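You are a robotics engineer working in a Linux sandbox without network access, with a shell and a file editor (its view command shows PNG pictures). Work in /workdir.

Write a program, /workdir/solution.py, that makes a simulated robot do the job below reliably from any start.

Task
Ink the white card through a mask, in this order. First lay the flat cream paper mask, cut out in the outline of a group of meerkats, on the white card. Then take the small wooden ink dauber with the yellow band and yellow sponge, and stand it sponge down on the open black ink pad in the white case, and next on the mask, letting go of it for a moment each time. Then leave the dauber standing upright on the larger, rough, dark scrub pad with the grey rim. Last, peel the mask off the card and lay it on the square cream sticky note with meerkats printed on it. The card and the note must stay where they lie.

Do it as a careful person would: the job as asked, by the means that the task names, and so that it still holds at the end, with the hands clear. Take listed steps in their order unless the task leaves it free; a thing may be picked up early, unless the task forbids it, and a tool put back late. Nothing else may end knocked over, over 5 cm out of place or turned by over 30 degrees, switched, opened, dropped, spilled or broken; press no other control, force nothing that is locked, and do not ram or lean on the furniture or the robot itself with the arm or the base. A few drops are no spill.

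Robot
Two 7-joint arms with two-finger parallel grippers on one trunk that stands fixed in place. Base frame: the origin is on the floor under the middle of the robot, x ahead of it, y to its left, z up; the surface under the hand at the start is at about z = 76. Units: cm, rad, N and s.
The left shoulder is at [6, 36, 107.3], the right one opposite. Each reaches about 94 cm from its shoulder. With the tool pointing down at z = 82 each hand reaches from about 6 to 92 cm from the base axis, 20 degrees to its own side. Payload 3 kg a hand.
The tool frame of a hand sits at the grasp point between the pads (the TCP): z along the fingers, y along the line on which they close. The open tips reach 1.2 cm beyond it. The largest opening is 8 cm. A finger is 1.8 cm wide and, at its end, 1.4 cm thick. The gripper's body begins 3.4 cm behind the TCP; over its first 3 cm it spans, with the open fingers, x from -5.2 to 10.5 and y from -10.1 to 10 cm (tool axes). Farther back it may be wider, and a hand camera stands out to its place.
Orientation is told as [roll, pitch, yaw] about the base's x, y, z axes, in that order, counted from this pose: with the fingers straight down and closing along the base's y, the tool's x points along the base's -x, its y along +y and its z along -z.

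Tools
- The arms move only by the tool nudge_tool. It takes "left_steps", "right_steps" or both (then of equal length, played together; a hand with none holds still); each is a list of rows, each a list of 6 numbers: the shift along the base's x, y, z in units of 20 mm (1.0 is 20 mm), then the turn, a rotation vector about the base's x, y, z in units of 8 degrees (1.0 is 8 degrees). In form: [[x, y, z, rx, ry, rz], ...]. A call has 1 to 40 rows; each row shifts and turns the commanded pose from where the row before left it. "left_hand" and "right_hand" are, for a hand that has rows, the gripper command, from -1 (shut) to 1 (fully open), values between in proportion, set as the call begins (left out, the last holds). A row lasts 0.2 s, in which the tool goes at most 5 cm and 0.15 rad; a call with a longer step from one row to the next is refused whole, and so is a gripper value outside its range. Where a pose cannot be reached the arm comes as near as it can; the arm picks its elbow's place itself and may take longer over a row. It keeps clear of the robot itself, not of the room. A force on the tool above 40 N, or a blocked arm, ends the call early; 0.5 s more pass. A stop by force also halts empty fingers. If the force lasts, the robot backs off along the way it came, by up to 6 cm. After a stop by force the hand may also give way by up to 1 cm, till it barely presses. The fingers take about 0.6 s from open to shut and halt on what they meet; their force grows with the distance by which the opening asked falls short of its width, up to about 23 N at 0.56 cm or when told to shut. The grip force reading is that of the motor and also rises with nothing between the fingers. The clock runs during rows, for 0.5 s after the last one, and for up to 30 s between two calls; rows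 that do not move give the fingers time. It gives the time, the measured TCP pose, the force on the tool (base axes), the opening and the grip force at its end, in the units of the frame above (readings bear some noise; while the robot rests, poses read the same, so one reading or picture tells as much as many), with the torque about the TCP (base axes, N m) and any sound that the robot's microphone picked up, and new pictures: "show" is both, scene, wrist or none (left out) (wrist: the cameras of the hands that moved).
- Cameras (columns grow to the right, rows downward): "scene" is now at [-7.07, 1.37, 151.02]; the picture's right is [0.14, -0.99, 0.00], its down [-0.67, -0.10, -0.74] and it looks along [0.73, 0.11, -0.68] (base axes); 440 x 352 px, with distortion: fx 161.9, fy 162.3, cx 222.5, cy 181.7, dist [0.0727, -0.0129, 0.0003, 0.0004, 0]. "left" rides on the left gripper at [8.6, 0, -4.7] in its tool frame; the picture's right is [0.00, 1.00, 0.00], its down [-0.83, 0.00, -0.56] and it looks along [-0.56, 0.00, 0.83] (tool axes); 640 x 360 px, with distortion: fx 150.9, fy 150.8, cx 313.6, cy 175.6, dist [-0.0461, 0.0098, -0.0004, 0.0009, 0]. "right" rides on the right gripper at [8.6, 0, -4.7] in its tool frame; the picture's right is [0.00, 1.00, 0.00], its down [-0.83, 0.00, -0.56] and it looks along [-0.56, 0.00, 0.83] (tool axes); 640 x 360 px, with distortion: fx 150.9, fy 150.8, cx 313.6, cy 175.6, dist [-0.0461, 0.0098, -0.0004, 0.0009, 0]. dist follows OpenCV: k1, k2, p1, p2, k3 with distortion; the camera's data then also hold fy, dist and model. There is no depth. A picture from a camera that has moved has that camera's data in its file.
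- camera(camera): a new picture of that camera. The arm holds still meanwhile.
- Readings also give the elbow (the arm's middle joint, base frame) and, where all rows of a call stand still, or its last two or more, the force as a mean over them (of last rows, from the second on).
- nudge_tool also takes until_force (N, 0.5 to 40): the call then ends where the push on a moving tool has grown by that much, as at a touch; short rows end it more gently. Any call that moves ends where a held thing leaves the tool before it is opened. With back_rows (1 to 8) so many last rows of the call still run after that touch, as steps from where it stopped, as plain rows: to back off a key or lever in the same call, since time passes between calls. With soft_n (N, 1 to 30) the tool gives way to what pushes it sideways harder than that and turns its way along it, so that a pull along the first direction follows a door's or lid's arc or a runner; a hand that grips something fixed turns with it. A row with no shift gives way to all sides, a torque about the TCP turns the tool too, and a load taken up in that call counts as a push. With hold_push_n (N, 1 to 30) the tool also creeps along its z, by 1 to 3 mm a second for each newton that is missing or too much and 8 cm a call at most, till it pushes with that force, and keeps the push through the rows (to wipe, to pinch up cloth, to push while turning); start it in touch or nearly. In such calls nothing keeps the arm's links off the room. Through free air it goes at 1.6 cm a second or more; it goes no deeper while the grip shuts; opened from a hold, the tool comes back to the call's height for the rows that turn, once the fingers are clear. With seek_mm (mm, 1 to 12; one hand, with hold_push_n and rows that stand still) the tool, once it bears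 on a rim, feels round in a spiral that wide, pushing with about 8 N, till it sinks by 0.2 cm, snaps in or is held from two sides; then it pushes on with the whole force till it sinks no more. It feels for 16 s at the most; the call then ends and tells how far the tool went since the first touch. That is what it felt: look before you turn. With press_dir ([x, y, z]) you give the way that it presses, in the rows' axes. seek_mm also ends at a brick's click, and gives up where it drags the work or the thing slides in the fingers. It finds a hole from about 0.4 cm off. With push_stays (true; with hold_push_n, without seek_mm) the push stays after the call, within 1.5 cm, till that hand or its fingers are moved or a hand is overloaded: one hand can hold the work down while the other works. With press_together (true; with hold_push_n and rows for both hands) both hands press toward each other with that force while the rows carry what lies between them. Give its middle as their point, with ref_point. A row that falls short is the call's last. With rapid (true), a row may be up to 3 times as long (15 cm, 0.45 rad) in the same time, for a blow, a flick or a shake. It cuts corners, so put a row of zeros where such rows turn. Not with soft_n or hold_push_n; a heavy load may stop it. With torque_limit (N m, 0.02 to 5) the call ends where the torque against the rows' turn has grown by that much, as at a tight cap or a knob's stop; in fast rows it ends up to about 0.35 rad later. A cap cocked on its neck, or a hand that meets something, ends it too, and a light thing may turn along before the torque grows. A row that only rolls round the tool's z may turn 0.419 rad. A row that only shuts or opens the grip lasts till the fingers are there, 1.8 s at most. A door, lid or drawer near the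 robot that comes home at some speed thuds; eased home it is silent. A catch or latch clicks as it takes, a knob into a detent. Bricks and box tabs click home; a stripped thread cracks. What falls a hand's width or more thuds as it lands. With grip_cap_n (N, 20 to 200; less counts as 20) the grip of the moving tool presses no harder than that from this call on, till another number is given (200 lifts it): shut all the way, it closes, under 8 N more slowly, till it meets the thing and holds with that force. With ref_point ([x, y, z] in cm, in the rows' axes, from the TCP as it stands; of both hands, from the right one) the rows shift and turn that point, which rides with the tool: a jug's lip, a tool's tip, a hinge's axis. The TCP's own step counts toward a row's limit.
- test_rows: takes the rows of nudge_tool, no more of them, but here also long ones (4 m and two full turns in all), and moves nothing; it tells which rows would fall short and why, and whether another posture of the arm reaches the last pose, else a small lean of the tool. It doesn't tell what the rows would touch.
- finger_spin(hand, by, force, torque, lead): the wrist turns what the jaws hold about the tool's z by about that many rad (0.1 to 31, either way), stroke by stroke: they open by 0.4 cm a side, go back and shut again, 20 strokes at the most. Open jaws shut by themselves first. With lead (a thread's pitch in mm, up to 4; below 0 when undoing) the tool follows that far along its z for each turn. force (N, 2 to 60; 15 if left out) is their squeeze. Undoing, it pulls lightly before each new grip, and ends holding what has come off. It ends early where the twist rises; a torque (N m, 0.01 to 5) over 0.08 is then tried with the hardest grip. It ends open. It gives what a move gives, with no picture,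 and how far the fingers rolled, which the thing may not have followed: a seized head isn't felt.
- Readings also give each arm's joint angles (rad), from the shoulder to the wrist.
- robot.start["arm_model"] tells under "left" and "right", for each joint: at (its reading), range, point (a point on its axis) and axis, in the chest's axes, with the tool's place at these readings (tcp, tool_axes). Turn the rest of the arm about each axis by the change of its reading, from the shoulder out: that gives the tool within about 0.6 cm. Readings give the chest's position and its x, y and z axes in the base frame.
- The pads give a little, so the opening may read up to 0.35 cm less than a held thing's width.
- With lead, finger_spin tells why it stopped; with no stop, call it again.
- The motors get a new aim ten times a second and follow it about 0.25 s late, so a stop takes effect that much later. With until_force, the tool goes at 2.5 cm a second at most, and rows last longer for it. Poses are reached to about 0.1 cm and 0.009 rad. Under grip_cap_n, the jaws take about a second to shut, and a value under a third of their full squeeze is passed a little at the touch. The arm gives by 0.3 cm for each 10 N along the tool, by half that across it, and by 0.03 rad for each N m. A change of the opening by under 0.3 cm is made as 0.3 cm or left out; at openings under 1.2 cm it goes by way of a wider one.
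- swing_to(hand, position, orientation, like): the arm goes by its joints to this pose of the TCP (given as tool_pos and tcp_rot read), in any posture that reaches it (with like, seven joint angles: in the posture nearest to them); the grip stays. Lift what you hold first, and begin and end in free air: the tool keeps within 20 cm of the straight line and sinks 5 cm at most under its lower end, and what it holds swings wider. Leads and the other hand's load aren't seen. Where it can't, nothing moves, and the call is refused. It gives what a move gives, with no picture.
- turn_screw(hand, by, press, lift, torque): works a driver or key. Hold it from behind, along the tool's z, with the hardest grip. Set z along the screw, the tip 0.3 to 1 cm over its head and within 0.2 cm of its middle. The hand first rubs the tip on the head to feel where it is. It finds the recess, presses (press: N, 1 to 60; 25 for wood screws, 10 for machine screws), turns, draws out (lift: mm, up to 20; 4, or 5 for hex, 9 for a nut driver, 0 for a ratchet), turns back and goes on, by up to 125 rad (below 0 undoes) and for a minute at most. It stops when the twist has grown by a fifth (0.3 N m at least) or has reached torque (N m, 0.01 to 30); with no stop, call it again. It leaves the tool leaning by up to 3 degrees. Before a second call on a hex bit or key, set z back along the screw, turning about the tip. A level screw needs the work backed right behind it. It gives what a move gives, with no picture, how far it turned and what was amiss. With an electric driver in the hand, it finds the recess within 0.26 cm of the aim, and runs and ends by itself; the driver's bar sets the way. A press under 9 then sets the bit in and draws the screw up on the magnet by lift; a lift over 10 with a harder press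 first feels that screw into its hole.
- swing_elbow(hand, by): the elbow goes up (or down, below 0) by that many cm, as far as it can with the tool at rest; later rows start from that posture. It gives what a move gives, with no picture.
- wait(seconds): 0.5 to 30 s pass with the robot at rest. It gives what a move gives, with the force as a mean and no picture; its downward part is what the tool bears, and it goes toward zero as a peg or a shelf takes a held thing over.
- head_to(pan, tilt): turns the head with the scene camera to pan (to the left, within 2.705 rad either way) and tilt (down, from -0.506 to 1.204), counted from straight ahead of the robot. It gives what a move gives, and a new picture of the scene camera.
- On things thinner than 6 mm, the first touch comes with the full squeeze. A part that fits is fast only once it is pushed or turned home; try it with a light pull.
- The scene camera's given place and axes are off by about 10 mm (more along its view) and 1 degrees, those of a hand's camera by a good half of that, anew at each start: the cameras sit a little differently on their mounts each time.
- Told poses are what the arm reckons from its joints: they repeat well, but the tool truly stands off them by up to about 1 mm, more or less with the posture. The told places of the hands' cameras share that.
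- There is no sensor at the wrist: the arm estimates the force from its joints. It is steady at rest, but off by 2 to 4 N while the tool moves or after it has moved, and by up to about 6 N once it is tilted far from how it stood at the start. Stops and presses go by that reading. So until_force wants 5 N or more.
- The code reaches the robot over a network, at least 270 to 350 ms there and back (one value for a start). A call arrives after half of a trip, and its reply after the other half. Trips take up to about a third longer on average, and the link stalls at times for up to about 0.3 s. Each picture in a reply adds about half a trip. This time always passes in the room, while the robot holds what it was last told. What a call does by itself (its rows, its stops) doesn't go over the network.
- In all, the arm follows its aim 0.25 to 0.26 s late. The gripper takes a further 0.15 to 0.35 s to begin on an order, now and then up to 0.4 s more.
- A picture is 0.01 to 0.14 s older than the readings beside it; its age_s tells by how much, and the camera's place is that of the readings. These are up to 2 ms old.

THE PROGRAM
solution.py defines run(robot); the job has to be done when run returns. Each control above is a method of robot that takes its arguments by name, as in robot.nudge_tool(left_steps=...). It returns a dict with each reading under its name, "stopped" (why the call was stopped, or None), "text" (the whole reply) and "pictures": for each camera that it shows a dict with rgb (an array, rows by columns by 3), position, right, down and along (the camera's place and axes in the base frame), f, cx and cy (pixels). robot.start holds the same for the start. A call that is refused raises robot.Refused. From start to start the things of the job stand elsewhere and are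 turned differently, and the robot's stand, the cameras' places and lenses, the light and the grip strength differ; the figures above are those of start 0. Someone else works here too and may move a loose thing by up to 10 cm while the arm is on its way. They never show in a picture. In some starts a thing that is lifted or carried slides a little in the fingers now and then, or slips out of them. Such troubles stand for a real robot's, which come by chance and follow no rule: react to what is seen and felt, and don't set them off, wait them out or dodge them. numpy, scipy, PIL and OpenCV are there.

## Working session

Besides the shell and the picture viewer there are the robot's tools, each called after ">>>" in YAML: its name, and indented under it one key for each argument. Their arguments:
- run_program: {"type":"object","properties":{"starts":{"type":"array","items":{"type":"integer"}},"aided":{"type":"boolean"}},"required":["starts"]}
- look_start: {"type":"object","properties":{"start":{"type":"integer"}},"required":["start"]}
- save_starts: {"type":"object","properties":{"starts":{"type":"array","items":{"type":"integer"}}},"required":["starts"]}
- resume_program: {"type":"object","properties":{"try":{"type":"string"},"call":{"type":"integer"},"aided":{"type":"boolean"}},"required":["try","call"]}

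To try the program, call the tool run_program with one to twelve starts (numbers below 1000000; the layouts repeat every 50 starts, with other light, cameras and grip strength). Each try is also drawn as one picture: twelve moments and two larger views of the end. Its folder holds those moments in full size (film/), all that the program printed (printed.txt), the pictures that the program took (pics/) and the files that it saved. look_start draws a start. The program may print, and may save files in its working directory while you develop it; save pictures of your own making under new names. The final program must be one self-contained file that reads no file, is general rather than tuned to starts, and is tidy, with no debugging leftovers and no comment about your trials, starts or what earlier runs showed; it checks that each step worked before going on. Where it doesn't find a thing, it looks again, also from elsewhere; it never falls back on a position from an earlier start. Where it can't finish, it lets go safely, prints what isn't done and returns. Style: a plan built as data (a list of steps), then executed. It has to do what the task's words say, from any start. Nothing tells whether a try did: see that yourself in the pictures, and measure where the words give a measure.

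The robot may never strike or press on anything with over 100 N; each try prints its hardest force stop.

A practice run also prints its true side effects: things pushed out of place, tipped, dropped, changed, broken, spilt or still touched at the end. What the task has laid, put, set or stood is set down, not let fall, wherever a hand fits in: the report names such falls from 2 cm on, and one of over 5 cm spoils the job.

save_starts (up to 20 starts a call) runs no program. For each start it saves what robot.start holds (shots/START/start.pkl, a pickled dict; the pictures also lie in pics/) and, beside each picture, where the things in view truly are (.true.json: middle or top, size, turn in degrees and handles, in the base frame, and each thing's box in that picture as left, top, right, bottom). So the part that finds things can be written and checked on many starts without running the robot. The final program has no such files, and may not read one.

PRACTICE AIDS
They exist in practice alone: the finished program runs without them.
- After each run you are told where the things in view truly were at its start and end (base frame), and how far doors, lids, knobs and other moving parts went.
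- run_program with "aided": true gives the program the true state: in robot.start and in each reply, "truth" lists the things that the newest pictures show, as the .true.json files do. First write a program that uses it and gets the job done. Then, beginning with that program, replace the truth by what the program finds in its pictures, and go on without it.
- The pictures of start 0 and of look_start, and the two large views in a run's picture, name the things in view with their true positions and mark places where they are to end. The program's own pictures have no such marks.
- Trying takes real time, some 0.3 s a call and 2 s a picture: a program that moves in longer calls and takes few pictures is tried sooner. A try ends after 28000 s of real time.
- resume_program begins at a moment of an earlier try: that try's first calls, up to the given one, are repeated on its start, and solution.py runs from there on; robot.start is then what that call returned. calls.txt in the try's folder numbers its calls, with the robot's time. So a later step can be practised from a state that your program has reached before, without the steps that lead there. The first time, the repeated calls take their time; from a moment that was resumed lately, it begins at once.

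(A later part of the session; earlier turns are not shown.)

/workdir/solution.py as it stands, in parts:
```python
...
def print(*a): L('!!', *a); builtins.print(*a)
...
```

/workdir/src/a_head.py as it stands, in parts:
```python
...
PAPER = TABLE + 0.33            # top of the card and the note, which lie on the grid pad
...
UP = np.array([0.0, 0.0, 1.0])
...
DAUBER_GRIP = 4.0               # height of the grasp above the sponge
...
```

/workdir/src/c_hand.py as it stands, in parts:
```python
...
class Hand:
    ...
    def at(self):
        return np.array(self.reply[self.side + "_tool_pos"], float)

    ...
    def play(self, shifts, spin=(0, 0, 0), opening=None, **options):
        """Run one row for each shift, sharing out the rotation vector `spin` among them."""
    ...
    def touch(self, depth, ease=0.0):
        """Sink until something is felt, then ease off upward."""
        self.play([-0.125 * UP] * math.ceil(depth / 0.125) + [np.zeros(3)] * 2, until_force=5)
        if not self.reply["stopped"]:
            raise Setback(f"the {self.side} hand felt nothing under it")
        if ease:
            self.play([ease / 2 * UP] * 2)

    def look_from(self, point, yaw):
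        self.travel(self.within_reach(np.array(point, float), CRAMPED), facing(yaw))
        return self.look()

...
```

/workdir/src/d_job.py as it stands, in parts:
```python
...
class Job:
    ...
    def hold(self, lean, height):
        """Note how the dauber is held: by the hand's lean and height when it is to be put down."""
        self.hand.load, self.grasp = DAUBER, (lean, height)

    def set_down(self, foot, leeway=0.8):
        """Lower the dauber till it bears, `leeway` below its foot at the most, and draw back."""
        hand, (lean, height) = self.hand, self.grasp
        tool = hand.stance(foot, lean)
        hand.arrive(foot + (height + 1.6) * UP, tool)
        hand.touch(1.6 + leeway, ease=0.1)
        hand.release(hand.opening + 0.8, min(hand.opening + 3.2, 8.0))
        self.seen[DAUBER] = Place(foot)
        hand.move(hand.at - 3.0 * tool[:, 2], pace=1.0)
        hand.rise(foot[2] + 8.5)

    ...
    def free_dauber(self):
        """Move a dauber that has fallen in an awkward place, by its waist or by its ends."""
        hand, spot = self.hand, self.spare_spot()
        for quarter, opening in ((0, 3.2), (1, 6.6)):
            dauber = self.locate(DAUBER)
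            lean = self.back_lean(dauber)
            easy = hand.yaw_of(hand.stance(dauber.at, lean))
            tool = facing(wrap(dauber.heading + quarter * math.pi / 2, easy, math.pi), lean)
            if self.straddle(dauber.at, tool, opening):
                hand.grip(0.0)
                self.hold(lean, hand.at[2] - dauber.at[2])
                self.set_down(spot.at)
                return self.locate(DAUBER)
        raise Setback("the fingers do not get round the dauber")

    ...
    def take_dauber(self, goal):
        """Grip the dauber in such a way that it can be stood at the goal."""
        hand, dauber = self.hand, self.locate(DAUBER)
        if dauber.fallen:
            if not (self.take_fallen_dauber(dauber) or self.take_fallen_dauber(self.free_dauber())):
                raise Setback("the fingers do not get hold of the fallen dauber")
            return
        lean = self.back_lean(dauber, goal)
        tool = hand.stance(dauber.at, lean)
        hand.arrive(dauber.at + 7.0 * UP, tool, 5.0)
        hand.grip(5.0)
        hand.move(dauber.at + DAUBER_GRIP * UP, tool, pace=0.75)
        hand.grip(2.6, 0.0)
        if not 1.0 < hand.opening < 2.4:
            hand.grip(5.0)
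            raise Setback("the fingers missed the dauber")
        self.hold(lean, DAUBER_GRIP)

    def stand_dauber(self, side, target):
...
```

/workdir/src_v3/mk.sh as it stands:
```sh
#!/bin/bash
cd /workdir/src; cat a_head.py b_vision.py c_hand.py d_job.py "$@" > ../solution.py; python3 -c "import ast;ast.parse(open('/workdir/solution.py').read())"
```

```bash
cd /workdir; cp solution.py /tmp/sol_keep.py; cat > dev/j.py <<'E'
import numpy as np, math
def run(robot):
    def s(t,x):
        T=x.get('truth'); T=T.get('things',T) if isinstance(T,dict) else T
        d={y['name']:y for y in T or []}
        print(t,x['clock'],x['right_tool_pos'],x['right_contact_force'],[ (k[:5],d[k]['centre']) for k in ('white stamped card','flat meerkat mask','yellow ink dauber') if k in d], (x['stopped'] or '')[:20]); return x
    def n(t,dz,k=1,**kw): return s(t,robot.nudge_tool(right_steps=[[0,0,dz/2/k,0,0,0]]*k+[[0]*6]*2,show='wrist',**kw))
    z=robot.start['right_tool_pos'][2]
    n('down',80.6-z,6)
    for k in range(5): n('step',-0.08,2)
    n('wait',0,15)
    n('up',0.2,2)
    n('open',0,4,right_hand=-0.3)
    n('wait',0,30)
    n('wait',0,30)
E
cp dev/j.py solution.py
```

```text
(no output)
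```

>>> resume_program:
  try: "052_start52"
  call: 113
  aided: true

```text
start 52: the program ran to its end; ended at 259 s after 11 calls; force stops 0; side effects: none; picture: runs/053_start52/film.png
truly, at the start (base frame, cm): flat meerkat mask middle [56.4, -5.0, 76.0], its own corners [[55.0, -1.6, 76.0], [55.0, -8.4, 76.0], [58.9, -6.2, 76.0], [59.1, -5.1, 76.0]], 100% lying open; white stamped card middle [70.9, 0.6, 76.3], its own corners [[65.8, 6.9, 76.3], [65.8, -5.8, 76.3], [76.0, -5.8, 76.3], [76.0, 6.9, 76.3]], 100% lying open; yellow ink dauber middle [59.1, -16.9, 78.5], turned -63.0 degrees; black ink pad middle [84.3, -21.2, 77.7], turned -84.0 degrees; stamp scrub pad middle [44.5, 29.2, 76.7], turned 24.0 degrees; stamped sticky note middle [68.8, -14.3, 76.5], its own corners [[65.0, -10.5, 76.3], [65.0, -18.1, 76.3], [72.6, -18.0, 76.8], [72.5, -10.4, 76.8]], 100% lying open; meerkat stamp middle [84.1, 4.4, 78.3], turned -87.0 degrees; large acrylic block middle [84.8, 3.9, 77.1], turned -86.0 degrees; blue cap middle [86.0, 38.0, 77.6], turned -90.0 degrees; grid paper pad middle [76.7, -7.1, 76.1], turned -90.0 degrees; blue ink cube middle [86.0, 38.0, 76.8], turned -90.0 degrees; red cap middle [84.0, 45.0, 77.6], turned -90.0 degrees; red ink cube middle [84.0, 45.0, 76.8], turned -90.0 degrees; small acrylic block middle [102.0, 15.0, 76.8], turned -95.0 degrees
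truly, at the end (base frame, cm): flat meerkat mask middle [72.5, -0.5, 76.4], its own corners [[71.1, 2.9, 76.4], [71.2, -3.9, 76.4], [74.2, -1.7, 77.1], [74.2, -0.6, 77.1]], 100% lying open; white stamped card middle [73.0, 0.8, 76.3], its own corners [[67.7, 6.9, 76.3], [68.1, -5.8, 76.3], [78.3, -5.4, 76.3], [77.9, 7.3, 76.3]], 100% lying open; yellow ink dauber middle [70.3, -0.9, 78.9], turned -64.0 degrees; black ink pad middle [84.3, -21.1, 77.7], turned -84.0 degrees; stamp scrub pad middle [44.5, 29.2, 76.7], turned 24.0 degrees; stamped sticky note middle [68.8, -14.3, 76.5], its own corners [[65.0, -10.5, 76.3], [65.1, -18.1, 76.3], [72.6, -18.0, 76.8], [72.5, -10.4, 76.8]], 100% lying open; grid paper pad middle [76.7, -7.1, 76.1], turned -90.0 degrees; meerkat stamp middle [84.1, 4.4, 78.3], turned -87.0 degrees; large acrylic block middle [84.8, 3.9, 77.1], turned -86.0 degrees; ink pad lid middle [84.3, -21.2, 76.7], turned -84.0 degrees; long acrylic block middle [103.0, 1.0, 76.8], turned -87.0 degrees; small acrylic block middle [102.0, 15.0, 76.8], turned -95.0 degrees; star cling stamp middle [102.6, -18.5, 76.2], turned -100.0 degrees; disc magnet middle [66.3, 58.6, 77.4], turned -90.0 degrees; disc magnet middle [69.0, 58.6, 77.4], turned -90.0 degrees; blue cap middle [86.0, 38.0, 77.6], turned -90.0 degrees
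truly, parts that move: lid of the red ink pad turns from 0 (shut) to 170 (open) degrees: -0 at the start, -0 to -0 on the way, -0 at the end
down 225.3 [70.42, -0.98, 80.56] [-1.1, -2.2, 2.0] [('white', [70.9, 0.6, 76.3]), ('flat ', [70.4, -0.6, 76.4]), ('yello', [70.4, -0.8, 79.1])] 
step 227.1 [70.43, -0.98, 80.47] [-2.0, -2.8, 2.7] [('white', [70.9, 0.6, 76.3]), ('flat ', [70.4, -0.6, 76.4]), ('yello', [70.4, -0.8, 79.0])] 
step 228.9 [70.43, -0.98, 80.4] [-1.7, -1.8, 2.4] [('white', [70.9, 0.6, 76.3]), ('flat ', [70.4, -0.6, 76.4]), ('yello', [70.4, -0.8, 78.9])] 
step 230.8 [70.43, -0.98, 80.4] [-1.7, -1.8, 2.4] [('white', [70.9, 0.6, 76.3]), ('flat ', [70.4, -0.6, 76.4]), ('yello', [70.4, -0.8, 78.9])] 
step 232.6 [70.41, -0.98, 80.32] [-1.1, -1.4, 2.2] [('white', [71.4, 0.7, 76.3]), ('flat ', [70.9, -0.6, 76.4]), ('yello', [70.4, -0.8, 78.9])] 
step 234.5 [70.4, -0.97, 80.31] [-1.5, -1.6, 3.6] [('white', [72.4, 0.7, 76.3]), ('flat ', [72.0, -0.5, 76.4]), ('yello', [70.4, -0.8, 78.9])] 
wait 239.0 [70.4, -0.97, 80.29] [-1.3, -1.5, 3.2] [('white', [73.0, 0.8, 76.3]), ('flat ', [72.5, -0.5, 76.4]), ('yello', [70.4, -0.8, 78.8])] 
up 240.8 [70.39, -1.0, 80.34] [-0.3, -0.4, 1.3] [('white', [73.0, 0.8, 76.3]), ('flat ', [72.5, -0.5, 76.4]), ('yello', [70.4, -0.9, 78.9])] 
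open 243.4 [70.39, -0.99, 80.35] [-0.2, -0.2, 1.9] [('white', [73.0, 0.8, 76.3]), ('flat ', [72.5, -0.5, 76.4]), ('yello', [70.3, -0.9, 78.9])] 
wait 250.8 [70.39, -0.99, 80.35] [-0.2, -0.1, 1.9] [('white', [73.0, 0.8, 76.3]), ('flat ', [72.5, -0.5, 76.4]), ('yello', [70.3, -0.9, 78.9])] 
wait 258.3 [70.39, -0.99, 80.35] [-0.1, -0.2, 1.9] [('white', [73.0, 0.8, 76.3]), ('flat ', [72.5, -0.5, 76.4]), ('yello', [70.3, -0.9, 78.9])]
```

```bash
cd /workdir; cat > dev/j.py <<'E'
import numpy as np, math
def run(robot):
    def s(t,x):
        T=x.get('truth'); T=T.get('things',T) if isinstance(T,dict) else T
        d={y['name']:y for y in T or []}
        print(t,x['clock'],x['right_tool_pos'],x['right_contact_force'],[ (k[:5],d[k]['centre']) for k in ('white stamped card','flat meerkat mask','yellow ink dauber') if k in d], (x['stopped'] or '')[:260]); return x
    for k in range(3):
        s('touch',robot.nudge_tool(right_steps=[[0,0,-0.0625,0,0,0]]*15+[[0]*6]*2+[[0,0,0.1,0,0,0]],until_force=5,back_rows=1,show='wrist'))
        robot.nudge_tool(right_steps=[[0,0,0.25,0,0,0]]*2)
E
cp dev/j.py solution.py
```

```text
(no output)
```

>>> resume_program:
  try: "052_start52"
  call: 113
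  aided: true

```text
start 52: the program ran to its end; ended at 240 s after 6 calls; force stops 0; side effects: yellow dauber is still touched; picture: runs/054_start52/film.png
truly, at the start (base frame, cm): flat meerkat mask middle [56.4, -5.0, 76.0], its own corners [[55.0, -1.6, 76.0], [55.0, -8.4, 76.0], [58.9, -6.2, 76.0], [59.1, -5.1, 76.0]], 100% lying open; white stamped card middle [70.9, 0.6, 76.3], its own corners [[65.8, 6.9, 76.3], [65.8, -5.8, 76.3], [76.0, -5.8, 76.3], [76.0, 6.9, 76.3]], 100% lying open; yellow ink dauber middle [59.1, -16.9, 78.5], turned -63.0 degrees; black ink pad middle [84.3, -21.2, 77.7], turned -84.0 degrees; stamp scrub pad middle [44.5, 29.2, 76.7], turned 24.0 degrees; stamped sticky note middle [68.8, -14.3, 76.5], its own corners [[65.0, -10.5, 76.3], [65.0, -18.1, 76.3], [72.6, -18.0, 76.8], [72.5, -10.4, 76.8]], 100% lying open; meerkat stamp middle [84.1, 4.4, 78.3], turned -87.0 degrees; large acrylic block middle [84.8, 3.9, 77.1], turned -86.0 degrees; blue cap middle [86.0, 38.0, 77.6], turned -90.0 degrees; grid paper pad middle [76.7, -7.1, 76.1], turned -90.0 degrees; blue ink cube middle [86.0, 38.0, 76.8], turned -90.0 degrees; red cap middle [84.0, 45.0, 77.6], turned -90.0 degrees; red ink cube middle [84.0, 45.0, 76.8], turned -90.0 degrees; small acrylic block middle [102.0, 15.0, 76.8], turned -95.0 degrees
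truly, at the end (base frame, cm): flat meerkat mask middle [71.0, -0.6, 76.4], its own corners [[69.7, 2.9, 76.4], [69.6, -3.9, 76.4], [72.7, -1.8, 77.1], [72.7, -0.7, 77.1]], 100% lying open; white stamped card middle [71.6, 0.7, 76.3], its own corners [[66.5, 7.1, 76.3], [66.4, -5.6, 76.3], [76.6, -5.7, 76.3], [76.7, 7.0, 76.3]], 100% lying open; yellow ink dauber middle [70.4, -0.9, 80.0], turned -63.0 degrees; black ink pad middle [84.3, -21.1, 77.7], turned -84.0 degrees; stamp scrub pad middle [44.5, 29.2, 76.7], turned 24.0 degrees; stamped sticky note middle [68.8, -14.3, 76.5], its own corners [[65.0, -10.5, 76.3], [65.1, -18.1, 76.3], [72.6, -18.0, 76.8], [72.5, -10.4, 76.8]], 100% lying open; grid paper pad middle [76.7, -7.1, 76.1], turned -90.0 degrees; meerkat stamp middle [84.1, 4.4, 78.3], turned -87.0 degrees; large acrylic block middle [84.8, 3.9, 77.1], turned -86.0 degrees; ink pad lid middle [84.3, -21.2, 76.7], turned -84.0 degrees; long acrylic block middle [103.0, 1.0, 76.8], turned -87.0 degrees; small acrylic block middle [102.0, 15.0, 76.8], turned -95.0 degrees; disc magnet middle [66.3, 58.6, 77.4], turned -90.0 degrees; disc magnet middle [69.0, 58.6, 77.4], turned -90.0 degrees; blue cap middle [86.0, 38.0, 77.6], turned -90.0 degrees; blue ink cube middle [86.0, 38.0, 76.8], turned -90.0 degrees
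touch 227.9 [70.38, -1.01, 80.33] [-0.9, -0.1, 3.6] [('white', [71.4, 0.7, 76.3]), ('flat ', [70.9, -0.6, 76.4]), ('yello', [70.3, -0.9, 78.9])] stopped in row 18 (right hand): the force on the tool changed by as much as was asked; the commanded pose now lies on the row's line, as far along as the tool got
touch 233.0 [70.41, -0.98, 80.53] [-0.2, -0.9, 0.9] [('white', [71.5, 0.7, 76.3]), ('flat ', [71.0, -0.6, 76.4]), ('yello', [70.4, -0.8, 79.1])] 
touch 238.3 [70.45, -1.03, 80.55] [-1.7, -2.4, 2.9] [('white', [71.6, 0.7, 76.3]), ('flat ', [71.0, -0.6, 76.4]), ('yello', [70.4, -0.9, 79.1])]
```

```bash
cd /workdir/src; python3 - <<'E'
def sub(f,a,b):
    s=open(f).read(); assert s.count(a)==1,(f,a,s.count(a)); open(f,'w').write(s.replace(a,b))
sub('c_hand.py','''    def look_from(''','''    def dip(self, depth):
        """Sink by `depth`, or less if something is felt, and come up a little at once."""
        self.play([-depth / 12 * UP] * 12 + [np.zeros(3), 0.15 * UP], until_force=5, back_rows=1)

    def look_from(''')
sub('d_job.py','''        hand.touch(1.6 + leeway, ease=0.1)
''','''        if foot[2] == PAPER:
            hand.dip(1.45)              # paper slides away under the least push
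        else:
            hand.touch(1.6 + leeway, ease=0.1)
''')
sub('d_job.py','''        self.hold(lean, DAUBER_GRIP)
''','''        self.hold(lean, hand.at[2] - dauber.at[2])
''')
E
grep -n "PAPER" d_job.py b_vision.py | head -20; ./mk.sh z_dev.py
```

```text
d_job.py:16:    return 0.2 if z < PAPER - 0.1 else -0.08
d_job.py:65:            places = [find_mask(view, z, mask_contrast(z), around, radius) for z in (TABLE, PAPER)]
d_job.py:143:        if foot[2] == PAPER:
b_vision.py:263:        for z in (INK_PAD.z, SCRUB_PAD.z, PAPER, TABLE):
```

```bash
cd /workdir/src; sed -i 's/        if foot\[2\] == PAPER:/        if abs(foot[2] - PAPER) < 0.1:/' d_job.py; ./mk.sh z_dev.py; cat > ../dev/end.py <<'E'
import sys,glob,re,numpy as np
# end.py RUN : card drift after each step, and the mask's and the dauber's end place
for d in sorted(glob.glob(f'/workdir/runs/{sys.argv[1]}_*')):
    T=[re.findall(r'T\[([-\d.,]+)\]',l) for l in open(d+'/log.txt') if l.startswith('    T')]
    T=[[np.array(x.split(','),float) for x in t] for t in T if len(t)==3]
    if T: print(d[-11:],'card drift',[round(float(np.linalg.norm(t[1]-T[0][1])),1) for t in T[1:]],'dauber z',[float(t[2][2]) for t in T[1:]])
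E
```

```text
(no output)
```

>>> run_program:
  starts: [51,54,55,56,57,58,59,60]
  aided: true

```text
start 51: the program ran to its end; ended at 378 s after 185 calls; force stops 0; side effects: none; picture: runs/055_start51/film.png
truly, at the start (base frame, cm): flat meerkat mask middle [46.4, 5.0, 76.0], its own corners [[45.0, 8.4, 76.0], [45.0, 1.6, 76.0], [48.9, 3.8, 76.0], [49.1, 4.9, 76.0]], 100% lying open; white stamped card middle [60.9, 10.5, 76.3], its own corners [[55.8, 16.9, 76.3], [55.8, 4.2, 76.3], [66.0, 4.2, 76.3], [66.0, 16.9, 76.3]], 100% lying open; yellow ink dauber middle [41.3, -25.2, 78.5], turned 128.0 degrees; black ink pad middle [74.3, -11.2, 77.7], turned -84.0 degrees; stamp scrub pad middle [50.7, 33.7, 76.7], turned 175.0 degrees; stamped sticky note middle [58.8, -4.3, 76.5], its own corners [[55.0, -0.5, 76.3], [55.0, -8.1, 76.3], [62.6, -8.1, 76.8], [62.5, -0.5, 76.8]], 100% lying open; meerkat stamp middle [74.1, 14.4, 78.3], turned -87.0 degrees; cream card middle [56.5, -41.0, 76.0], its own corners [[52.5, -36.0, 76.0], [53.1, -46.4, 76.0], [60.5, -46.1, 76.0], [59.9, -35.6, 76.0]], 100% lying open; large acrylic block middle [74.8, 13.9, 77.1], turned -86.0 degrees; ink pad lid middle [74.3, -11.2, 76.7], turned -84.0 degrees; lid of the red ink pad middle [69.7, -40.0, 77.7], turned to -0.0 degrees (shut 0.0, open 170.0); grid paper pad middle [66.7, 2.9, 76.1], turned -90.0 degrees; red ink pad middle [70.0, -40.0, 76.7], turned -90.0 degrees; blue cap middle [76.0, 48.0, 77.6], turned -90.0 degrees; blue ink cube middle [76.0, 48.0, 76.8], turned -90.0 degrees; small acrylic block middle [92.0, 25.0, 76.8], turned -95.0 degrees
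truly, at the end (base frame, cm): flat meerkat mask middle [58.1, -4.3, 76.5], its own corners [[56.7, -0.9, 76.3], [56.9, -7.7, 76.3], [59.5, -5.4, 77.6], [59.5, -4.3, 77.6]], 100% lying open; white stamped card middle [61.2, 10.5, 76.3], its own corners [[56.0, 16.8, 76.3], [56.2, 4.1, 76.3], [66.4, 4.3, 76.3], [66.2, 17.0, 76.3]], 100% lying open; yellow ink dauber middle [50.8, 33.6, 79.9], turned 130.0 degrees; black ink pad middle [74.3, -11.2, 77.7], turned -84.0 degrees; stamp scrub pad middle [50.7, 33.7, 76.7], turned 175.0 degrees; stamped sticky note middle [58.8, -4.3, 76.4], its own corners [[55.0, -0.5, 76.3], [55.0, -8.1, 76.3], [62.6, -8.1, 76.3], [62.5, -0.5, 76.3]], 100% lying open; cream card middle [56.5, -41.0, 76.0], its own corners [[52.5, -36.0, 76.0], [53.1, -46.4, 76.0], [60.5, -46.1, 76.0], [59.9, -35.6, 76.0]], 100% lying open; blue card middle [56.0, -55.0, 76.0], its own corners [[52.7, -49.5, 76.0], [51.9, -60.0, 76.0], [59.3, -60.5, 76.0], [60.0, -50.0, 76.0]], 100% lying open; lid of the red ink pad middle [69.7, -40.0, 77.7], turned to -0.0 degrees (shut 0.0, open 170.0); red ink pad middle [70.0, -40.0, 76.7], turned -90.0 degrees; lid of the blue ink pad middle [69.7, -55.0, 77.7], turned to -0.0 degrees (shut 0.0, open 170.0); blue ink pad middle [70.0, -55.0, 76.7], turned -90.0 degrees; blue cap middle [76.0, 48.0, 77.6], turned -90.0 degrees; pink card middle [56.5, -69.5, 76.0], its own corners [[52.6, -64.4, 76.0], [53.0, -74.9, 76.0], [60.4, -74.6, 76.0], [60.0, -64.1, 76.0]], 100% lying open; blue ink cube middle [76.0, 48.0, 76.8], turned -90.0 degrees; red cap middle [74.0, 55.0, 77.6], turned -90.0 degrees
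truly, parts that move: lid of the red ink pad turns from 0 (shut) to 170 (open) degrees: -0 at the start, -0 to -0 on the way, -0 at the end; lid of the blue ink pad turns from 0 (shut) to 170 (open) degrees: -0 at the start, -0 to -0 on the way, -0 at the end

start 54: the program ran to its end; ended at 421 s after 219 calls; force stops 0; side effects: none; picture: runs/055_start54/film.png
truly, at the start (base frame, cm): flat meerkat mask middle [41.4, -5.0, 76.0], its own corners [[40.0, -1.6, 76.0], [40.0, -8.4, 76.0], [43.9, -6.2, 76.0], [44.1, -5.1, 76.0]], 100% lying open; white stamped card middle [55.9, 0.6, 76.3], its own corners [[50.8, 6.9, 76.3], [50.8, -5.8, 76.3], [61.0, -5.8, 76.3], [61.0, 6.9, 76.3]], 100% lying open; yellow ink dauber middle [39.5, -25.3, 78.5], turned 15.0 degrees; black ink pad middle [69.3, -21.2, 77.7], turned -84.0 degrees; stamp scrub pad middle [28.7, 15.5, 76.7], turned 157.0 degrees; stamped sticky note middle [53.8, -14.3, 76.5], its own corners [[50.0, -10.5, 76.3], [50.0, -18.1, 76.3], [57.6, -18.0, 76.8], [57.5, -10.4, 76.8]], 100% lying open; meerkat stamp middle [69.1, 4.4, 78.3], turned -87.0 degrees; large acrylic block middle [69.8, 3.9, 77.1], turned -86.0 degrees; grid paper pad middle [61.7, -7.1, 76.1], turned -90.0 degrees; ink pad lid middle [69.3, -21.2, 76.7], turned -84.0 degrees; blue cap middle [71.0, 38.0, 77.6], turned -90.0 degrees; lid of the red ink pad middle [64.7, -50.0, 77.7], turned to -0.0 degrees (shut 0.0, open 170.0); blue ink cube middle [71.0, 38.0, 76.8], turned -90.0 degrees; cream card middle [51.5, -51.0, 76.0], its own corners [[47.5, -46.0, 76.0], [48.1, -56.4, 76.0], [55.5, -56.0, 76.0], [54.9, -45.6, 76.0]], 100% lying open; red ink pad middle [65.0, -50.0, 76.7], turned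 -90.0 degrees; small acrylic block middle [87.0, 15.0, 76.8], turned -95.0 degrees
truly, at the end (base frame, cm): flat meerkat mask middle [53.3, -14.4, 76.5], its own corners [[51.9, -11.0, 76.3], [52.0, -17.7, 76.3], [54.4, -15.5, 77.6], [54.4, -14.4, 77.5]], 100% lying open; white stamped card middle [56.3, 0.5, 76.3], its own corners [[51.2, 6.8, 76.3], [51.2, -5.9, 76.3], [61.4, -5.8, 76.3], [61.3, 6.9, 76.3]], 100% lying open; yellow ink dauber middle [28.7, 15.6, 79.9], turned 9.0 degrees; black ink pad middle [69.3, -21.1, 77.7], turned -84.0 degrees; stamp scrub pad middle [28.7, 15.5, 76.7], turned 157.0 degrees; stamped sticky note middle [53.8, -14.3, 76.3], its own corners [[50.0, -10.5, 76.3], [50.1, -18.1, 76.3], [57.6, -18.0, 76.3], [57.5, -10.4, 76.3]], 100% lying open; cream card middle [51.5, -51.0, 76.0], its own corners [[47.5, -46.0, 76.0], [48.1, -56.4, 76.0], [55.5, -56.0, 76.0], [54.9, -45.6, 76.0]], 100% lying open; lid of the red ink pad middle [64.7, -50.0, 77.7], turned to -0.0 degrees (shut 0.0, open 170.0); red ink pad middle [65.0, -50.0, 76.7], turned -90.0 degrees; red cap middle [69.0, 45.0, 77.6], turned -90.0 degrees; red ink cube middle [69.0, 45.0, 76.8], turned -90.0 degrees; blue cap middle [71.0, 38.0, 77.6], turned -90.0 degrees; blue ink cube middle [71.0, 38.0, 76.8], turned -90.0 degrees; blue card middle [51.0, -65.0, 76.0], its own corners [[47.7, -59.5, 76.0], [46.9, -70.0, 76.0], [54.3, -70.5, 76.0], [55.1, -60.0, 76.0]], 100% lying open; ink pad lid middle [69.3, -21.2, 76.7], turned -84.0 degrees; stamping press middle [60.5, 65.0, 77.3], turned -90.0 degrees
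truly, parts that move: lid of the red ink pad turns from 0 (shut) to 170 (open) degrees: -0 at the start, -0 to -0 on the way, -0 at the end; lid of the blue ink pad turns from 0 (shut) to 170 (open) degrees: -0 at the start, -0 to -0 on the way, -0 at the end
leave the dauber on the scrub pad: the dauber slipped out of the fingers

start 55: the program ran to its end; ended at 376 s after 186 calls; force stops 0; side effects: none; picture: runs/055_start55/film.png
truly, at the start (base frame, cm): flat meerkat mask middle [46.4, -5.0, 76.0], its own corners [[45.0, -1.6, 76.0], [45.0, -8.4, 76.0], [48.9, -6.2, 76.0], [49.1, -5.1, 76.0]], 100% lying open; white stamped card middle [60.9, 0.5, 76.3], its own corners [[55.8, 6.9, 76.3], [55.8, -5.8, 76.3], [66.0, -5.8, 76.3], [66.0, 6.9, 76.3]], 100% lying open; yellow ink dauber middle [50.5, -23.4, 78.5], turned 106.0 degrees; black ink pad middle [74.3, -21.2, 77.7], turned -84.0 degrees; stamp scrub pad middle [59.7, 24.1, 76.7], turned -19.0 degrees; stamped sticky note middle [58.8, -14.3, 76.5], its own corners [[55.0, -10.5, 76.3], [55.0, -18.1, 76.3], [62.6, -18.1, 76.8], [62.5, -10.5, 76.8]], 100% lying open; grid paper pad middle [66.7, -7.1, 76.1], turned -90.0 degrees; ink pad lid middle [74.3, -21.2, 76.7], turned -84.0 degrees; cream card middle [56.5, -51.0, 76.0], its own corners [[52.5, -46.0, 76.0], [53.1, -56.4, 76.0], [60.5, -56.1, 76.0], [59.9, -45.6, 76.0]], 100% lying open; meerkat stamp middle [74.1, 4.4, 78.3], turned -87.0 degrees; large acrylic block middle [74.8, 3.9, 77.1], turned -86.0 degrees; lid of the red ink pad middle [69.7, -50.0, 77.7], turned to -0.0 degrees (shut 0.0, open 170.0); red ink pad middle [70.0, -50.0, 76.7], turned -90.0 degrees
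truly, at the end (base frame, cm): flat meerkat mask middle [58.3, -14.5, 76.5], its own corners [[56.7, -11.2, 76.3], [57.2, -17.9, 76.3], [59.8, -15.5, 77.6], [59.8, -14.4, 77.5]], 100% lying open; white stamped card middle [61.1, 0.5, 76.3], its own corners [[56.1, 6.9, 76.3], [56.0, -5.8, 76.3], [66.2, -5.9, 76.3], [66.3, 6.8, 76.3]], 100% lying open; yellow ink dauber middle [59.8, 24.1, 79.9], turned 107.0 degrees; black ink pad middle [74.3, -21.2, 77.7], turned -84.0 degrees; stamp scrub pad middle [59.7, 24.1, 76.7], turned -19.0 degrees; stamped sticky note middle [58.8, -14.3, 76.3], its own corners [[55.0, -10.5, 76.3], [55.0, -18.1, 76.3], [62.6, -18.1, 76.3], [62.5, -10.5, 76.3]], 100% lying open; cream card middle [56.5, -51.0, 76.0], its own corners [[52.5, -46.0, 76.0], [53.1, -56.4, 76.0], [60.5, -56.1, 76.0], [59.9, -45.6, 76.0]], 100% lying open; disc magnet middle [59.0, 58.6, 77.4], turned -90.0 degrees; lid of the red ink pad middle [69.7, -50.0, 77.7], turned to -0.0 degrees (shut 0.0, open 170.0); red ink pad middle [70.0, -50.0, 76.7], turned -90.0 degrees; blue card middle [56.0, -65.0, 76.0], its own corners [[52.7, -59.5, 76.0], [51.9, -70.0, 76.0], [59.3, -70.5, 76.0], [60.0, -60.0, 76.0]], 100% lying open; red cap middle [74.0, 45.0, 77.6], turned -90.0 degrees; red ink cube middle [74.0, 45.0, 76.8], turned -90.0 degrees; blue cap middle [76.0, 38.0, 77.6], turned -90.0 degrees; blue ink cube middle [76.0, 38.0, 76.8], turned -90.0 degrees; stamping press middle [65.5, 65.0, 77.3], turned -90.0 degrees
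truly, parts that move: lid of the red ink pad turns from 0 (shut) to 170 (open) degrees: -0 at the start, -0 to -0 on the way, -0 at the end; lid of the blue ink pad turns from 0 (shut) to 170 (open) degrees: -0 at the start, -0 to -0 on the way, -0 at the end

start 56: the program ran to its end; ended at 452 s after 217 calls; force stops 0; side effects: none; picture: runs/055_start56/film.png
truly, at the start (base frame, cm): flat meerkat mask middle [41.4, 0.0, 76.0], its own corners [[40.0, 3.4, 76.0], [40.0, -3.4, 76.0], [43.9, -1.2, 76.0], [44.1, -0.1, 76.0]], 100% lying open; white stamped card middle [55.9, 5.5, 76.3], its own corners [[50.8, 11.9, 76.3], [50.8, -0.8, 76.3], [61.0, -0.8, 76.3], [61.0, 11.9, 76.3]], 100% lying open; yellow ink dauber middle [33.5, 6.6, 78.5], turned -94.0 degrees; black ink pad middle [69.3, -16.2, 77.7], turned -84.0 degrees; stamp scrub pad middle [43.1, 42.2, 76.7], turned -157.0 degrees; stamped sticky note middle [53.8, -9.3, 76.5], its own corners [[50.0, -5.5, 76.3], [50.0, -13.1, 76.3], [57.6, -13.1, 76.8], [57.5, -5.5, 76.8]], 100% lying open; ink pad lid middle [69.3, -16.2, 76.7], turned -84.0 degrees; grid paper pad middle [61.7, -2.1, 76.1], turned -90.0 degrees; star cling stamp middle [87.6, -13.5, 76.2], turned -100.0 degrees; meerkat stamp middle [69.1, 9.4, 78.3], turned -87.0 degrees; large acrylic block middle [69.8, 8.9, 77.1], turned -86.0 degrees; grass cling stamp middle [87.6, -6.0, 76.2], turned -84.0 degrees; birthday cling stamp middle [87.5, -23.0, 76.2], turned -88.0 degrees; long acrylic block middle [88.0, 6.0, 76.8], turned -87.0 degrees; blue cap middle [71.0, 43.0, 77.6], turned -90.0 degrees; lid of the red ink pad middle [64.7, -45.0, 77.7], turned to -0.0 degrees (shut 0.0, open 170.0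)
truly, at the end (base frame, cm): flat meerkat mask middle [53.4, -9.3, 76.5], its own corners [[52.1, -5.9, 76.3], [52.0, -12.6, 76.3], [54.7, -10.5, 77.5], [54.7, -9.4, 77.4]], 100% lying open; white stamped card middle [56.3, 5.5, 76.3], its own corners [[51.1, 11.9, 76.3], [51.2, -0.8, 76.3], [61.4, -0.8, 76.3], [61.3, 11.9, 76.3]], 100% lying open; yellow ink dauber middle [43.2, 42.3, 79.9], turned 45.0 degrees; black ink pad middle [69.3, -16.1, 77.7], turned -84.0 degrees; stamp scrub pad middle [43.1, 42.2, 76.7], turned -157.0 degrees; stamped sticky note middle [53.8, -9.3, 76.3], its own corners [[50.0, -5.5, 76.3], [50.1, -13.1, 76.3], [57.6, -13.1, 76.3], [57.5, -5.5, 76.3]], 100% lying open; cream card middle [51.5, -46.0, 76.0], its own corners [[47.5, -41.0, 76.0], [48.1, -51.4, 76.0], [55.5, -51.1, 76.0], [54.9, -40.6, 76.0]], 100% lying open; lid of the red ink pad middle [64.7, -45.0, 77.7], turned to -0.0 degrees (shut 0.0, open 170.0); red ink pad middle [65.0, -45.0, 76.7], turned -90.0 degrees; blue card middle [51.0, -60.0, 76.0], its own corners [[47.7, -54.5, 76.0], [46.9, -65.0, 76.0], [54.3, -65.5, 76.0], [55.0, -55.0, 76.0]], 100% lying open; blue cap middle [71.0, 43.0, 77.6], turned -90.0 degrees; red cap middle [69.0, 50.0, 77.6], turned -90.0 degrees; blue ink cube middle [71.0, 43.0, 76.8], turned -90.0 degrees; red ink cube middle [69.0, 50.0, 76.8], turned -90.0 degrees; lid of the blue ink pad middle [64.7, -60.0, 77.7], turned to -0.0 degrees (shut 0.0, open 170.0); blue ink pad middle [65.0, -60.0, 76.7], turned -90.0 degrees
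truly, parts that move: lid of the red ink pad turns from 0 (shut) to 170 (open) degrees: -0 at the start, -0 to -0 on the way, -0 at the end; lid of the blue ink pad turns from 0 (shut) to 170 (open) degrees: -0 at the start, -0 to -0 on the way, -0 at the end
stand the dauber on the ink pad: the dauber slipped out of the fingers

start 57: the program ran to its end; ended at 446 s after 215 calls; force stops 0; side effects: none; picture: runs/055_start57/film.png
truly, at the start (base frame, cm): flat meerkat mask middle [41.4, 0.0, 76.0], its own corners [[40.0, 3.4, 76.0], [40.0, -3.4, 76.0], [43.9, -1.2, 76.0], [44.1, -0.1, 76.0]], 100% lying open; white stamped card middle [55.9, 5.5, 76.3], its own corners [[50.8, 11.9, 76.3], [50.8, -0.8, 76.3], [61.0, -0.8, 76.3], [61.0, 11.9, 76.3]], 100% lying open; yellow ink dauber middle [37.2, -37.1, 78.5], turned -95.0 degrees; black ink pad middle [69.3, -16.2, 77.7], turned -84.0 degrees; stamp scrub pad middle [33.8, 34.6, 76.7], turned -136.0 degrees; stamped sticky note middle [53.8, -9.3, 76.5], its own corners [[50.0, -5.5, 76.3], [50.0, -13.1, 76.3], [57.6, -13.1, 76.8], [57.5, -5.5, 76.8]], 100% lying open; meerkat stamp middle [69.1, 9.4, 78.3], turned -87.0 degrees; large acrylic block middle [69.8, 8.9, 77.1], turned -86.0 degrees; grid paper pad middle [61.7, -2.1, 76.1], turned -90.0 degrees; lid of the red ink pad middle [64.7, -45.0, 77.7], turned to -0.0 degrees (shut 0.0, open 170.0); red ink pad middle [65.0, -45.0, 76.7], turned -90.0 degrees; cream card middle [51.5, -46.0, 76.0], its own corners [[47.5, -41.0, 76.0], [48.1, -51.4, 76.0], [55.5, -51.1, 76.0], [54.9, -40.6, 76.0]], 100% lying open; small acrylic block middle [87.0, 20.0, 76.8], turned -95.0 degrees; ink pad lid middle [69.3, -16.2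, 76.7], turned -84.0 degrees; long acrylic block middle [88.0, 6.0, 76.8], turned -87.0 degrees; blue cap middle [71.0, 43.0, 77.6], turned -90.0 degrees
truly, at the end (base frame, cm): flat meerkat mask middle [53.4, -9.4, 76.4], its own corners [[52.0, -6.0, 76.3], [52.1, -12.8, 76.3], [54.6, -10.5, 77.4], [54.5, -9.4, 77.3]], 100% lying open; white stamped card middle [56.3, 5.5, 76.3], its own corners [[51.2, 11.8, 76.3], [51.2, -0.9, 76.3], [61.4, -0.8, 76.3], [61.3, 11.9, 76.3]], 100% lying open; yellow ink dauber middle [33.9, 34.7, 79.9], turned 171.0 degrees; black ink pad middle [69.3, -16.2, 77.7], turned -84.0 degrees; stamp scrub pad middle [33.8, 34.6, 76.7], turned -136.0 degrees; stamped sticky note middle [53.8, -9.3, 76.3], its own corners [[50.0, -5.5, 76.3], [50.1, -13.1, 76.3], [57.6, -13.1, 76.3], [57.5, -5.5, 76.3]], 100% lying open; cream card middle [51.5, -46.0, 76.0], its own corners [[47.5, -41.0, 76.0], [48.1, -51.4, 76.0], [55.5, -51.1, 76.0], [54.9, -40.6, 76.0]], 100% lying open; lid of the red ink pad middle [64.7, -45.0, 77.7], turned to -0.0 degrees (shut 0.0, open 170.0); red ink pad middle [65.0, -45.0, 76.7], turned -90.0 degrees; blue card middle [51.0, -60.0, 76.0], its own corners [[47.7, -54.5, 76.0], [46.9, -65.0, 76.0], [54.3, -65.5, 76.0], [55.0, -55.0, 76.0]], 100% lying open; blue cap middle [71.0, 43.0, 77.6], turned -90.0 degrees; red cap middle [69.0, 50.0, 77.6], turned -90.0 degrees; blue ink cube middle [71.0, 43.0, 76.8], turned -90.0 degrees; red ink cube middle [69.0, 50.0, 76.8], turned -90.0 degrees; lid of the blue ink pad middle [64.7, -60.0, 77.7], turned to -0.0 degrees (shut 0.0, open 170.0); blue ink pad middle [65.0, -60.0, 76.7], turned -90.0 degrees
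truly, parts that move: lid of the red ink pad turns from 0 (shut) to 170 (open) degrees: -0 at the start, -0 to -0 on the way, -0 at the end; lid of the blue ink pad turns from 0 (shut) to 170 (open) degrees: -0 at the start, -0 to -0 on the way, -0 at the end

start 58: the program ran to its end; ended at 491 s after 215 calls; force stops 0; side effects: none; picture: runs/055_start58/film.png
truly, at the start (base frame, cm): flat meerkat mask middle [41.4, 0.0, 76.0], its own corners [[40.0, 3.4, 76.0], [40.0, -3.4, 76.0], [43.9, -1.2, 76.0], [44.1, -0.1, 76.0]], 100% lying open; white stamped card middle [55.9, 5.6, 76.3], its own corners [[50.8, 11.9, 76.3], [50.8, -0.8, 76.3], [61.0, -0.8, 76.3], [61.0, 11.9, 76.3]], 100% lying open; yellow ink dauber middle [31.1, -10.2, 78.5], turned -76.0 degrees; black ink pad middle [69.3, -16.2, 77.7], turned -84.0 degrees; stamp scrub pad middle [39.8, 38.3, 76.7], turned 17.0 degrees; stamped sticky note middle [53.8, -9.3, 76.5], its own corners [[50.0, -5.5, 76.3], [50.0, -13.1, 76.3], [57.6, -13.0, 76.8], [57.5, -5.4, 76.8]], 100% lying open; ink pad lid middle [69.3, -16.2, 76.7], turned -84.0 degrees; grid paper pad middle [61.7, -2.1, 76.1], turned -90.0 degrees; meerkat stamp middle [69.1, 9.4, 78.3], turned -87.0 degrees; large acrylic block middle [69.8, 8.9, 77.1], turned -86.0 degrees; blue cap middle [71.0, 43.0, 77.6], turned -90.0 degrees; blue ink cube middle [71.0, 43.0, 76.8], turned -90.0 degrees; red cap middle [69.0, 50.0, 77.6], turned -90.0 degrees; lid of the red ink pad middle [64.7, -45.0, 77.7], turned to -0.0 degrees (shut 0.0, open 170.0); red ink cube middle [69.0, 50.0, 76.8], turned -90.0 degrees; red ink pad middle [65.0, -45.0, 76.7], turned -90.0 degrees
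truly, at the end (base frame, cm): flat meerkat mask middle [41.4, 0.0, 76.0], its own corners [[40.0, 3.4, 76.0], [40.0, -3.4, 76.0], [43.9, -1.2, 76.0], [44.1, -0.1, 76.0]], 100% lying open; white stamped card middle [55.9, 5.6, 76.3], its own corners [[50.8, 11.9, 76.3], [50.8, -0.8, 76.3], [61.0, -0.8, 76.3], [61.0, 11.9, 76.3]], 100% lying open; yellow ink dauber middle [44.0, -15.9, 78.5], turned -76.0 degrees; black ink pad middle [69.3, -16.2, 77.7], turned -84.0 degrees; stamp scrub pad middle [39.8, 38.3, 76.7], turned 17.0 degrees; stamped sticky note middle [53.8, -9.3, 76.5], its own corners [[50.0, -5.5, 76.3], [50.0, -13.1, 76.3], [57.6, -13.0, 76.8], [57.5, -5.4, 76.8]], 100% lying open; cream card middle [51.5, -46.0, 76.0], its own corners [[47.5, -41.0, 76.0], [48.1, -51.4, 76.0], [55.5, -51.0, 76.0], [54.9, -40.6, 76.0]], 100% lying open; lid of the red ink pad middle [64.7, -45.0, 77.7], turned to -0.0 degrees (shut 0.0, open 170.0); red ink pad middle [65.0, -45.0, 76.7], turned -90.0 degrees; blue card middle [51.0, -60.0, 76.0], its own corners [[47.7, -54.5, 76.0], [46.9, -65.0, 76.0], [54.3, -65.5, 76.0], [55.1, -55.0, 76.0]], 100% lying open; disc magnet middle [51.3, 63.6, 77.4], turned -90.0 degrees; disc magnet middle [54.0, 63.6, 77.4], turned -90.0 degrees; blue cap middle [71.0, 43.0, 77.6], turned -90.0 degrees; red cap middle [69.0, 50.0, 77.6], turned -90.0 degrees; blue ink cube middle [71.0, 43.0, 76.8], turned -90.0 degrees; red ink cube middle [69.0, 50.0, 76.8], turned -90.0 degrees
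truly, parts that move: lid of the red ink pad turns from 0 (shut) to 170 (open) degrees: -0 at the start, -0 to -0 on the way, -0 at the end; lid of the blue ink pad turns from 0 (shut) to 170 (open) degrees: -0 at the start, -0 to -0 on the way, -0 at the end
lay the mask on the card: the white card is not to be seen
lay the mask on the card: the white card is not to be seen
lay the mask on the card: the white card is not to be seen
lay the mask on the card: the white card is not to be seen
lay the mask on the card: the white card is not to be seen
lay the mask on the card: the white card is not to be seen
Not done: lay the mask on the card; stand the dauber on the ink pad; stand the dauber on the mask; leave the dauber on the scrub pad; lay the mask on the sticky note

start 59: the program ran to its end; ended at 425 s after 223 calls; force stops 0; side effects: none; picture: runs/055_start59/film.png
truly, at the start (base frame, cm): flat meerkat mask middle [41.4, 0.0, 76.0], its own corners [[40.0, 3.4, 76.0], [40.0, -3.4, 76.0], [43.9, -1.2, 76.0], [44.1, -0.1, 76.0]], 100% lying open; white stamped card middle [55.9, 5.6, 76.3], its own corners [[50.8, 11.9, 76.3], [50.8, -0.8, 76.3], [61.0, -0.8, 76.3], [61.0, 11.9, 76.3]], 100% lying open; yellow ink dauber middle [34.4, -9.3, 78.5], turned 41.0 degrees; black ink pad middle [69.3, -16.2, 77.7], turned -84.0 degrees; stamp scrub pad middle [54.2, 28.6, 76.7], turned -114.0 degrees; stamped sticky note middle [53.8, -9.3, 76.5], its own corners [[50.0, -5.5, 76.3], [50.0, -13.1, 76.3], [57.6, -13.0, 76.8], [57.5, -5.4, 76.8]], 100% lying open; ink pad lid middle [69.3, -16.2, 76.7], turned -84.0 degrees; grid paper pad middle [61.7, -2.1, 76.1], turned -90.0 degrees; meerkat stamp middle [69.1, 9.4, 78.3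], turned -87.0 degrees; cream card middle [51.5, -46.0, 76.0], its own corners [[47.5, -41.0, 76.0], [48.1, -51.4, 76.0], [55.5, -51.0, 76.0], [54.9, -40.6, 76.0]], 100% lying open; large acrylic block middle [69.8, 8.9, 77.1], turned -86.0 degrees; lid of the red ink pad middle [64.7, -45.0, 77.7], turned to -0.0 degrees (shut 0.0, open 170.0); red ink pad middle [65.0, -45.0, 76.7], turned -90.0 degrees; blue cap middle [71.0, 43.0, 77.6], turned -90.0 degrees; blue ink cube middle [71.0, 43.0, 76.8], turned -90.0 degrees; red cap middle [69.0, 50.0, 77.6], turned -90.0 degrees
truly, at the end (base frame, cm): flat meerkat mask middle [53.3, -9.4, 76.5], its own corners [[52.0, -6.0, 76.3], [52.0, -12.8, 76.3], [54.4, -10.6, 77.4], [54.4, -9.5, 77.4]], 100% lying open; white stamped card middle [56.3, 5.5, 76.3], its own corners [[51.3, 11.9, 76.3], [51.1, -0.8, 76.3], [61.2, -0.9, 76.3], [61.4, 11.8, 76.3]], 100% lying open; yellow ink dauber middle [54.2, 28.9, 79.9], turned 45.0 degrees; black ink pad middle [69.3, -16.2, 77.7], turned -84.0 degrees; stamp scrub pad middle [54.2, 28.6, 76.7], turned -114.0 degrees; stamped sticky note middle [53.8, -9.3, 76.3], its own corners [[50.0, -5.5, 76.3], [50.1, -13.1, 76.3], [57.6, -13.0, 76.3], [57.5, -5.4, 76.3]], 100% lying open; cream card middle [51.5, -46.0, 76.0], its own corners [[47.5, -41.0, 76.0], [48.1, -51.4, 76.0], [55.5, -51.0, 76.0], [54.9, -40.6, 76.0]], 100% lying open; lid of the red ink pad middle [64.7, -45.0, 77.7], turned to -0.0 degrees (shut 0.0, open 170.0); red ink pad middle [65.0, -45.0, 76.7], turned -90.0 degrees; blue card middle [51.0, -60.0, 76.0], its own corners [[47.7, -54.5, 76.0], [46.9, -65.0, 76.0], [54.3, -65.5, 76.0], [55.1, -55.0, 76.0]], 100% lying open; blue cap middle [71.0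, 43.0, 77.6], turned -90.0 degrees; red cap middle [69.0, 50.0, 77.6], turned -90.0 degrees; blue ink cube middle [71.0, 43.0, 76.8], turned -90.0 degrees; red ink cube middle [69.0, 50.0, 76.8], turned -90.0 degrees; lid of the blue ink pad middle [64.7, -60.0, 77.7], turned to -0.0 degrees (shut 0.0, open 170.0); blue ink pad middle [65.0, -60.0, 76.7], turned -90.0 degrees
truly, parts that move: lid of the red ink pad turns from 0 (shut) to 170 (open) degrees: -0 at the start, -0 to -0 on the way, -0 at the end; lid of the blue ink pad turns from 0 (shut) to 170 (open) degrees: -0 at the start, -0 to -0 on the way, -0 at the end
stand the dauber on the ink pad: the dauber slipped out of the fingers

start 60: the program ran to its end; ended at 828 s after 403 calls; force stops 0; side effects: none; picture: runs/055_start60/film.png
truly, at the start (base frame, cm): flat meerkat mask middle [51.4, -10.0, 76.0], its own corners [[50.0, -6.6, 76.0], [50.0, -13.4, 76.0], [53.9, -11.2, 76.0], [54.1, -10.1, 76.0]], 100% lying open; white stamped card middle [65.9, -4.4, 76.3], its own corners [[60.8, 1.9, 76.3], [60.8, -10.8, 76.3], [71.0, -10.8, 76.3], [71.0, 1.9, 76.3]], 100% lying open; yellow ink dauber middle [47.1, -26.9, 78.5], turned -38.0 degrees; black ink pad middle [79.3, -26.2, 77.7], turned -84.0 degrees; stamp scrub pad middle [36.3, 21.6, 76.7], turned 180.0 degrees; stamped sticky note middle [63.8, -19.3, 76.5], its own corners [[60.0, -15.5, 76.3], [60.0, -23.1, 76.3], [67.6, -23.0, 76.8], [67.5, -15.4, 76.8]], 100% lying open; grid paper pad middle [71.7, -12.1, 76.1], turned -90.0 degrees; ink pad lid middle [79.3, -26.2, 76.7], turned -84.0 degrees; meerkat stamp middle [79.1, -0.6, 78.3], turned -87.0 degrees; cream card middle [61.5, -56.0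, 76.0], its own corners [[57.5, -51.0, 76.0], [58.1, -61.4, 76.0], [65.5, -61.0, 76.0], [64.9, -50.6, 76.0]], 100% lying open; large acrylic block middle [79.8, -1.1, 77.1], turned -86.0 degrees; lid of the red ink pad middle [74.7, -55.0, 77.7], turned to -0.0 degrees (shut 0.0, open 170.0)
truly, at the end (base frame, cm): flat meerkat mask middle [63.4, -19.4, 76.5], its own corners [[62.1, -16.0, 76.3], [62.1, -22.7, 76.3], [64.5, -20.5, 77.6], [64.5, -19.4, 77.5]], 100% lying open; white stamped card middle [66.1, -4.6, 76.3], its own corners [[61.2, 1.9, 76.3], [60.9, -10.8, 76.3], [71.0, -11.0, 76.3], [71.3, 1.7, 76.3]], 100% lying open; yellow ink dauber middle [36.0, 22.1, 79.9], turned 48.0 degrees; black ink pad middle [79.3, -26.2, 77.7], turned -84.0 degrees; stamp scrub pad middle [36.3, 21.6, 76.7], turned 180.0 degrees; stamped sticky note middle [63.8, -19.3, 76.3], its own corners [[60.0, -15.5, 76.3], [60.1, -23.1, 76.3], [67.6, -23.1, 76.3], [67.5, -15.5, 76.3]], 100% lying open; disc magnet middle [61.3, 53.6, 77.4], turned -90.0 degrees; disc magnet middle [64.0, 53.6, 77.4], turned -90.0 degrees; cream card middle [61.5, -56.0, 76.0], its own corners [[57.5, -51.0, 76.0], [58.1, -61.4, 76.0], [65.5, -61.0, 76.0], [64.9, -50.6, 76.0]], 100% lying open; stamping press middle [70.5, 60.0, 77.3], turned -90.0 degrees; lid of the red ink pad middle [74.7, -55.0, 77.7], turned to -0.0 degrees (shut 0.0, open 170.0); red cap middle [79.0, 40.0, 77.6], turned -90.0 degrees; red ink cube middle [79.0, 40.0, 76.8], turned -90.0 degrees; red ink pad middle [75.0, -55.0, 76.7], turned -90.0 degrees; blue card middle [61.0, -70.0, 76.0], its own corners [[57.7, -64.5, 76.0], [56.9, -75.0, 76.0], [64.3, -75.5, 76.0], [65.1, -65.0, 76.0]], 100% lying open
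truly, parts that move: lid of the red ink pad turns from 0 (shut) to 170 (open) degrees: -0 at the start, -0 to -0 on the way, -0 at the end; lid of the stamping press turns from 0 (shut) to 112 (open) degrees: 112 at the start, 112 to 112 on the way, 112 at the end; lever of the embossing press turns from -16 (shut) to 0 (open) degrees: -16 at the start, -16 to -16 on the way, -16 at the end
leave the dauber on the scrub pad: the dauber slipped out of the fingers
leave the dauber on the scrub pad: the dauber is not to be seen
leave the dauber on the scrub pad: the dauber does not stand on the scrub pad
leave the dauber on the scrub pad: the dauber slipped out of the fingers
```

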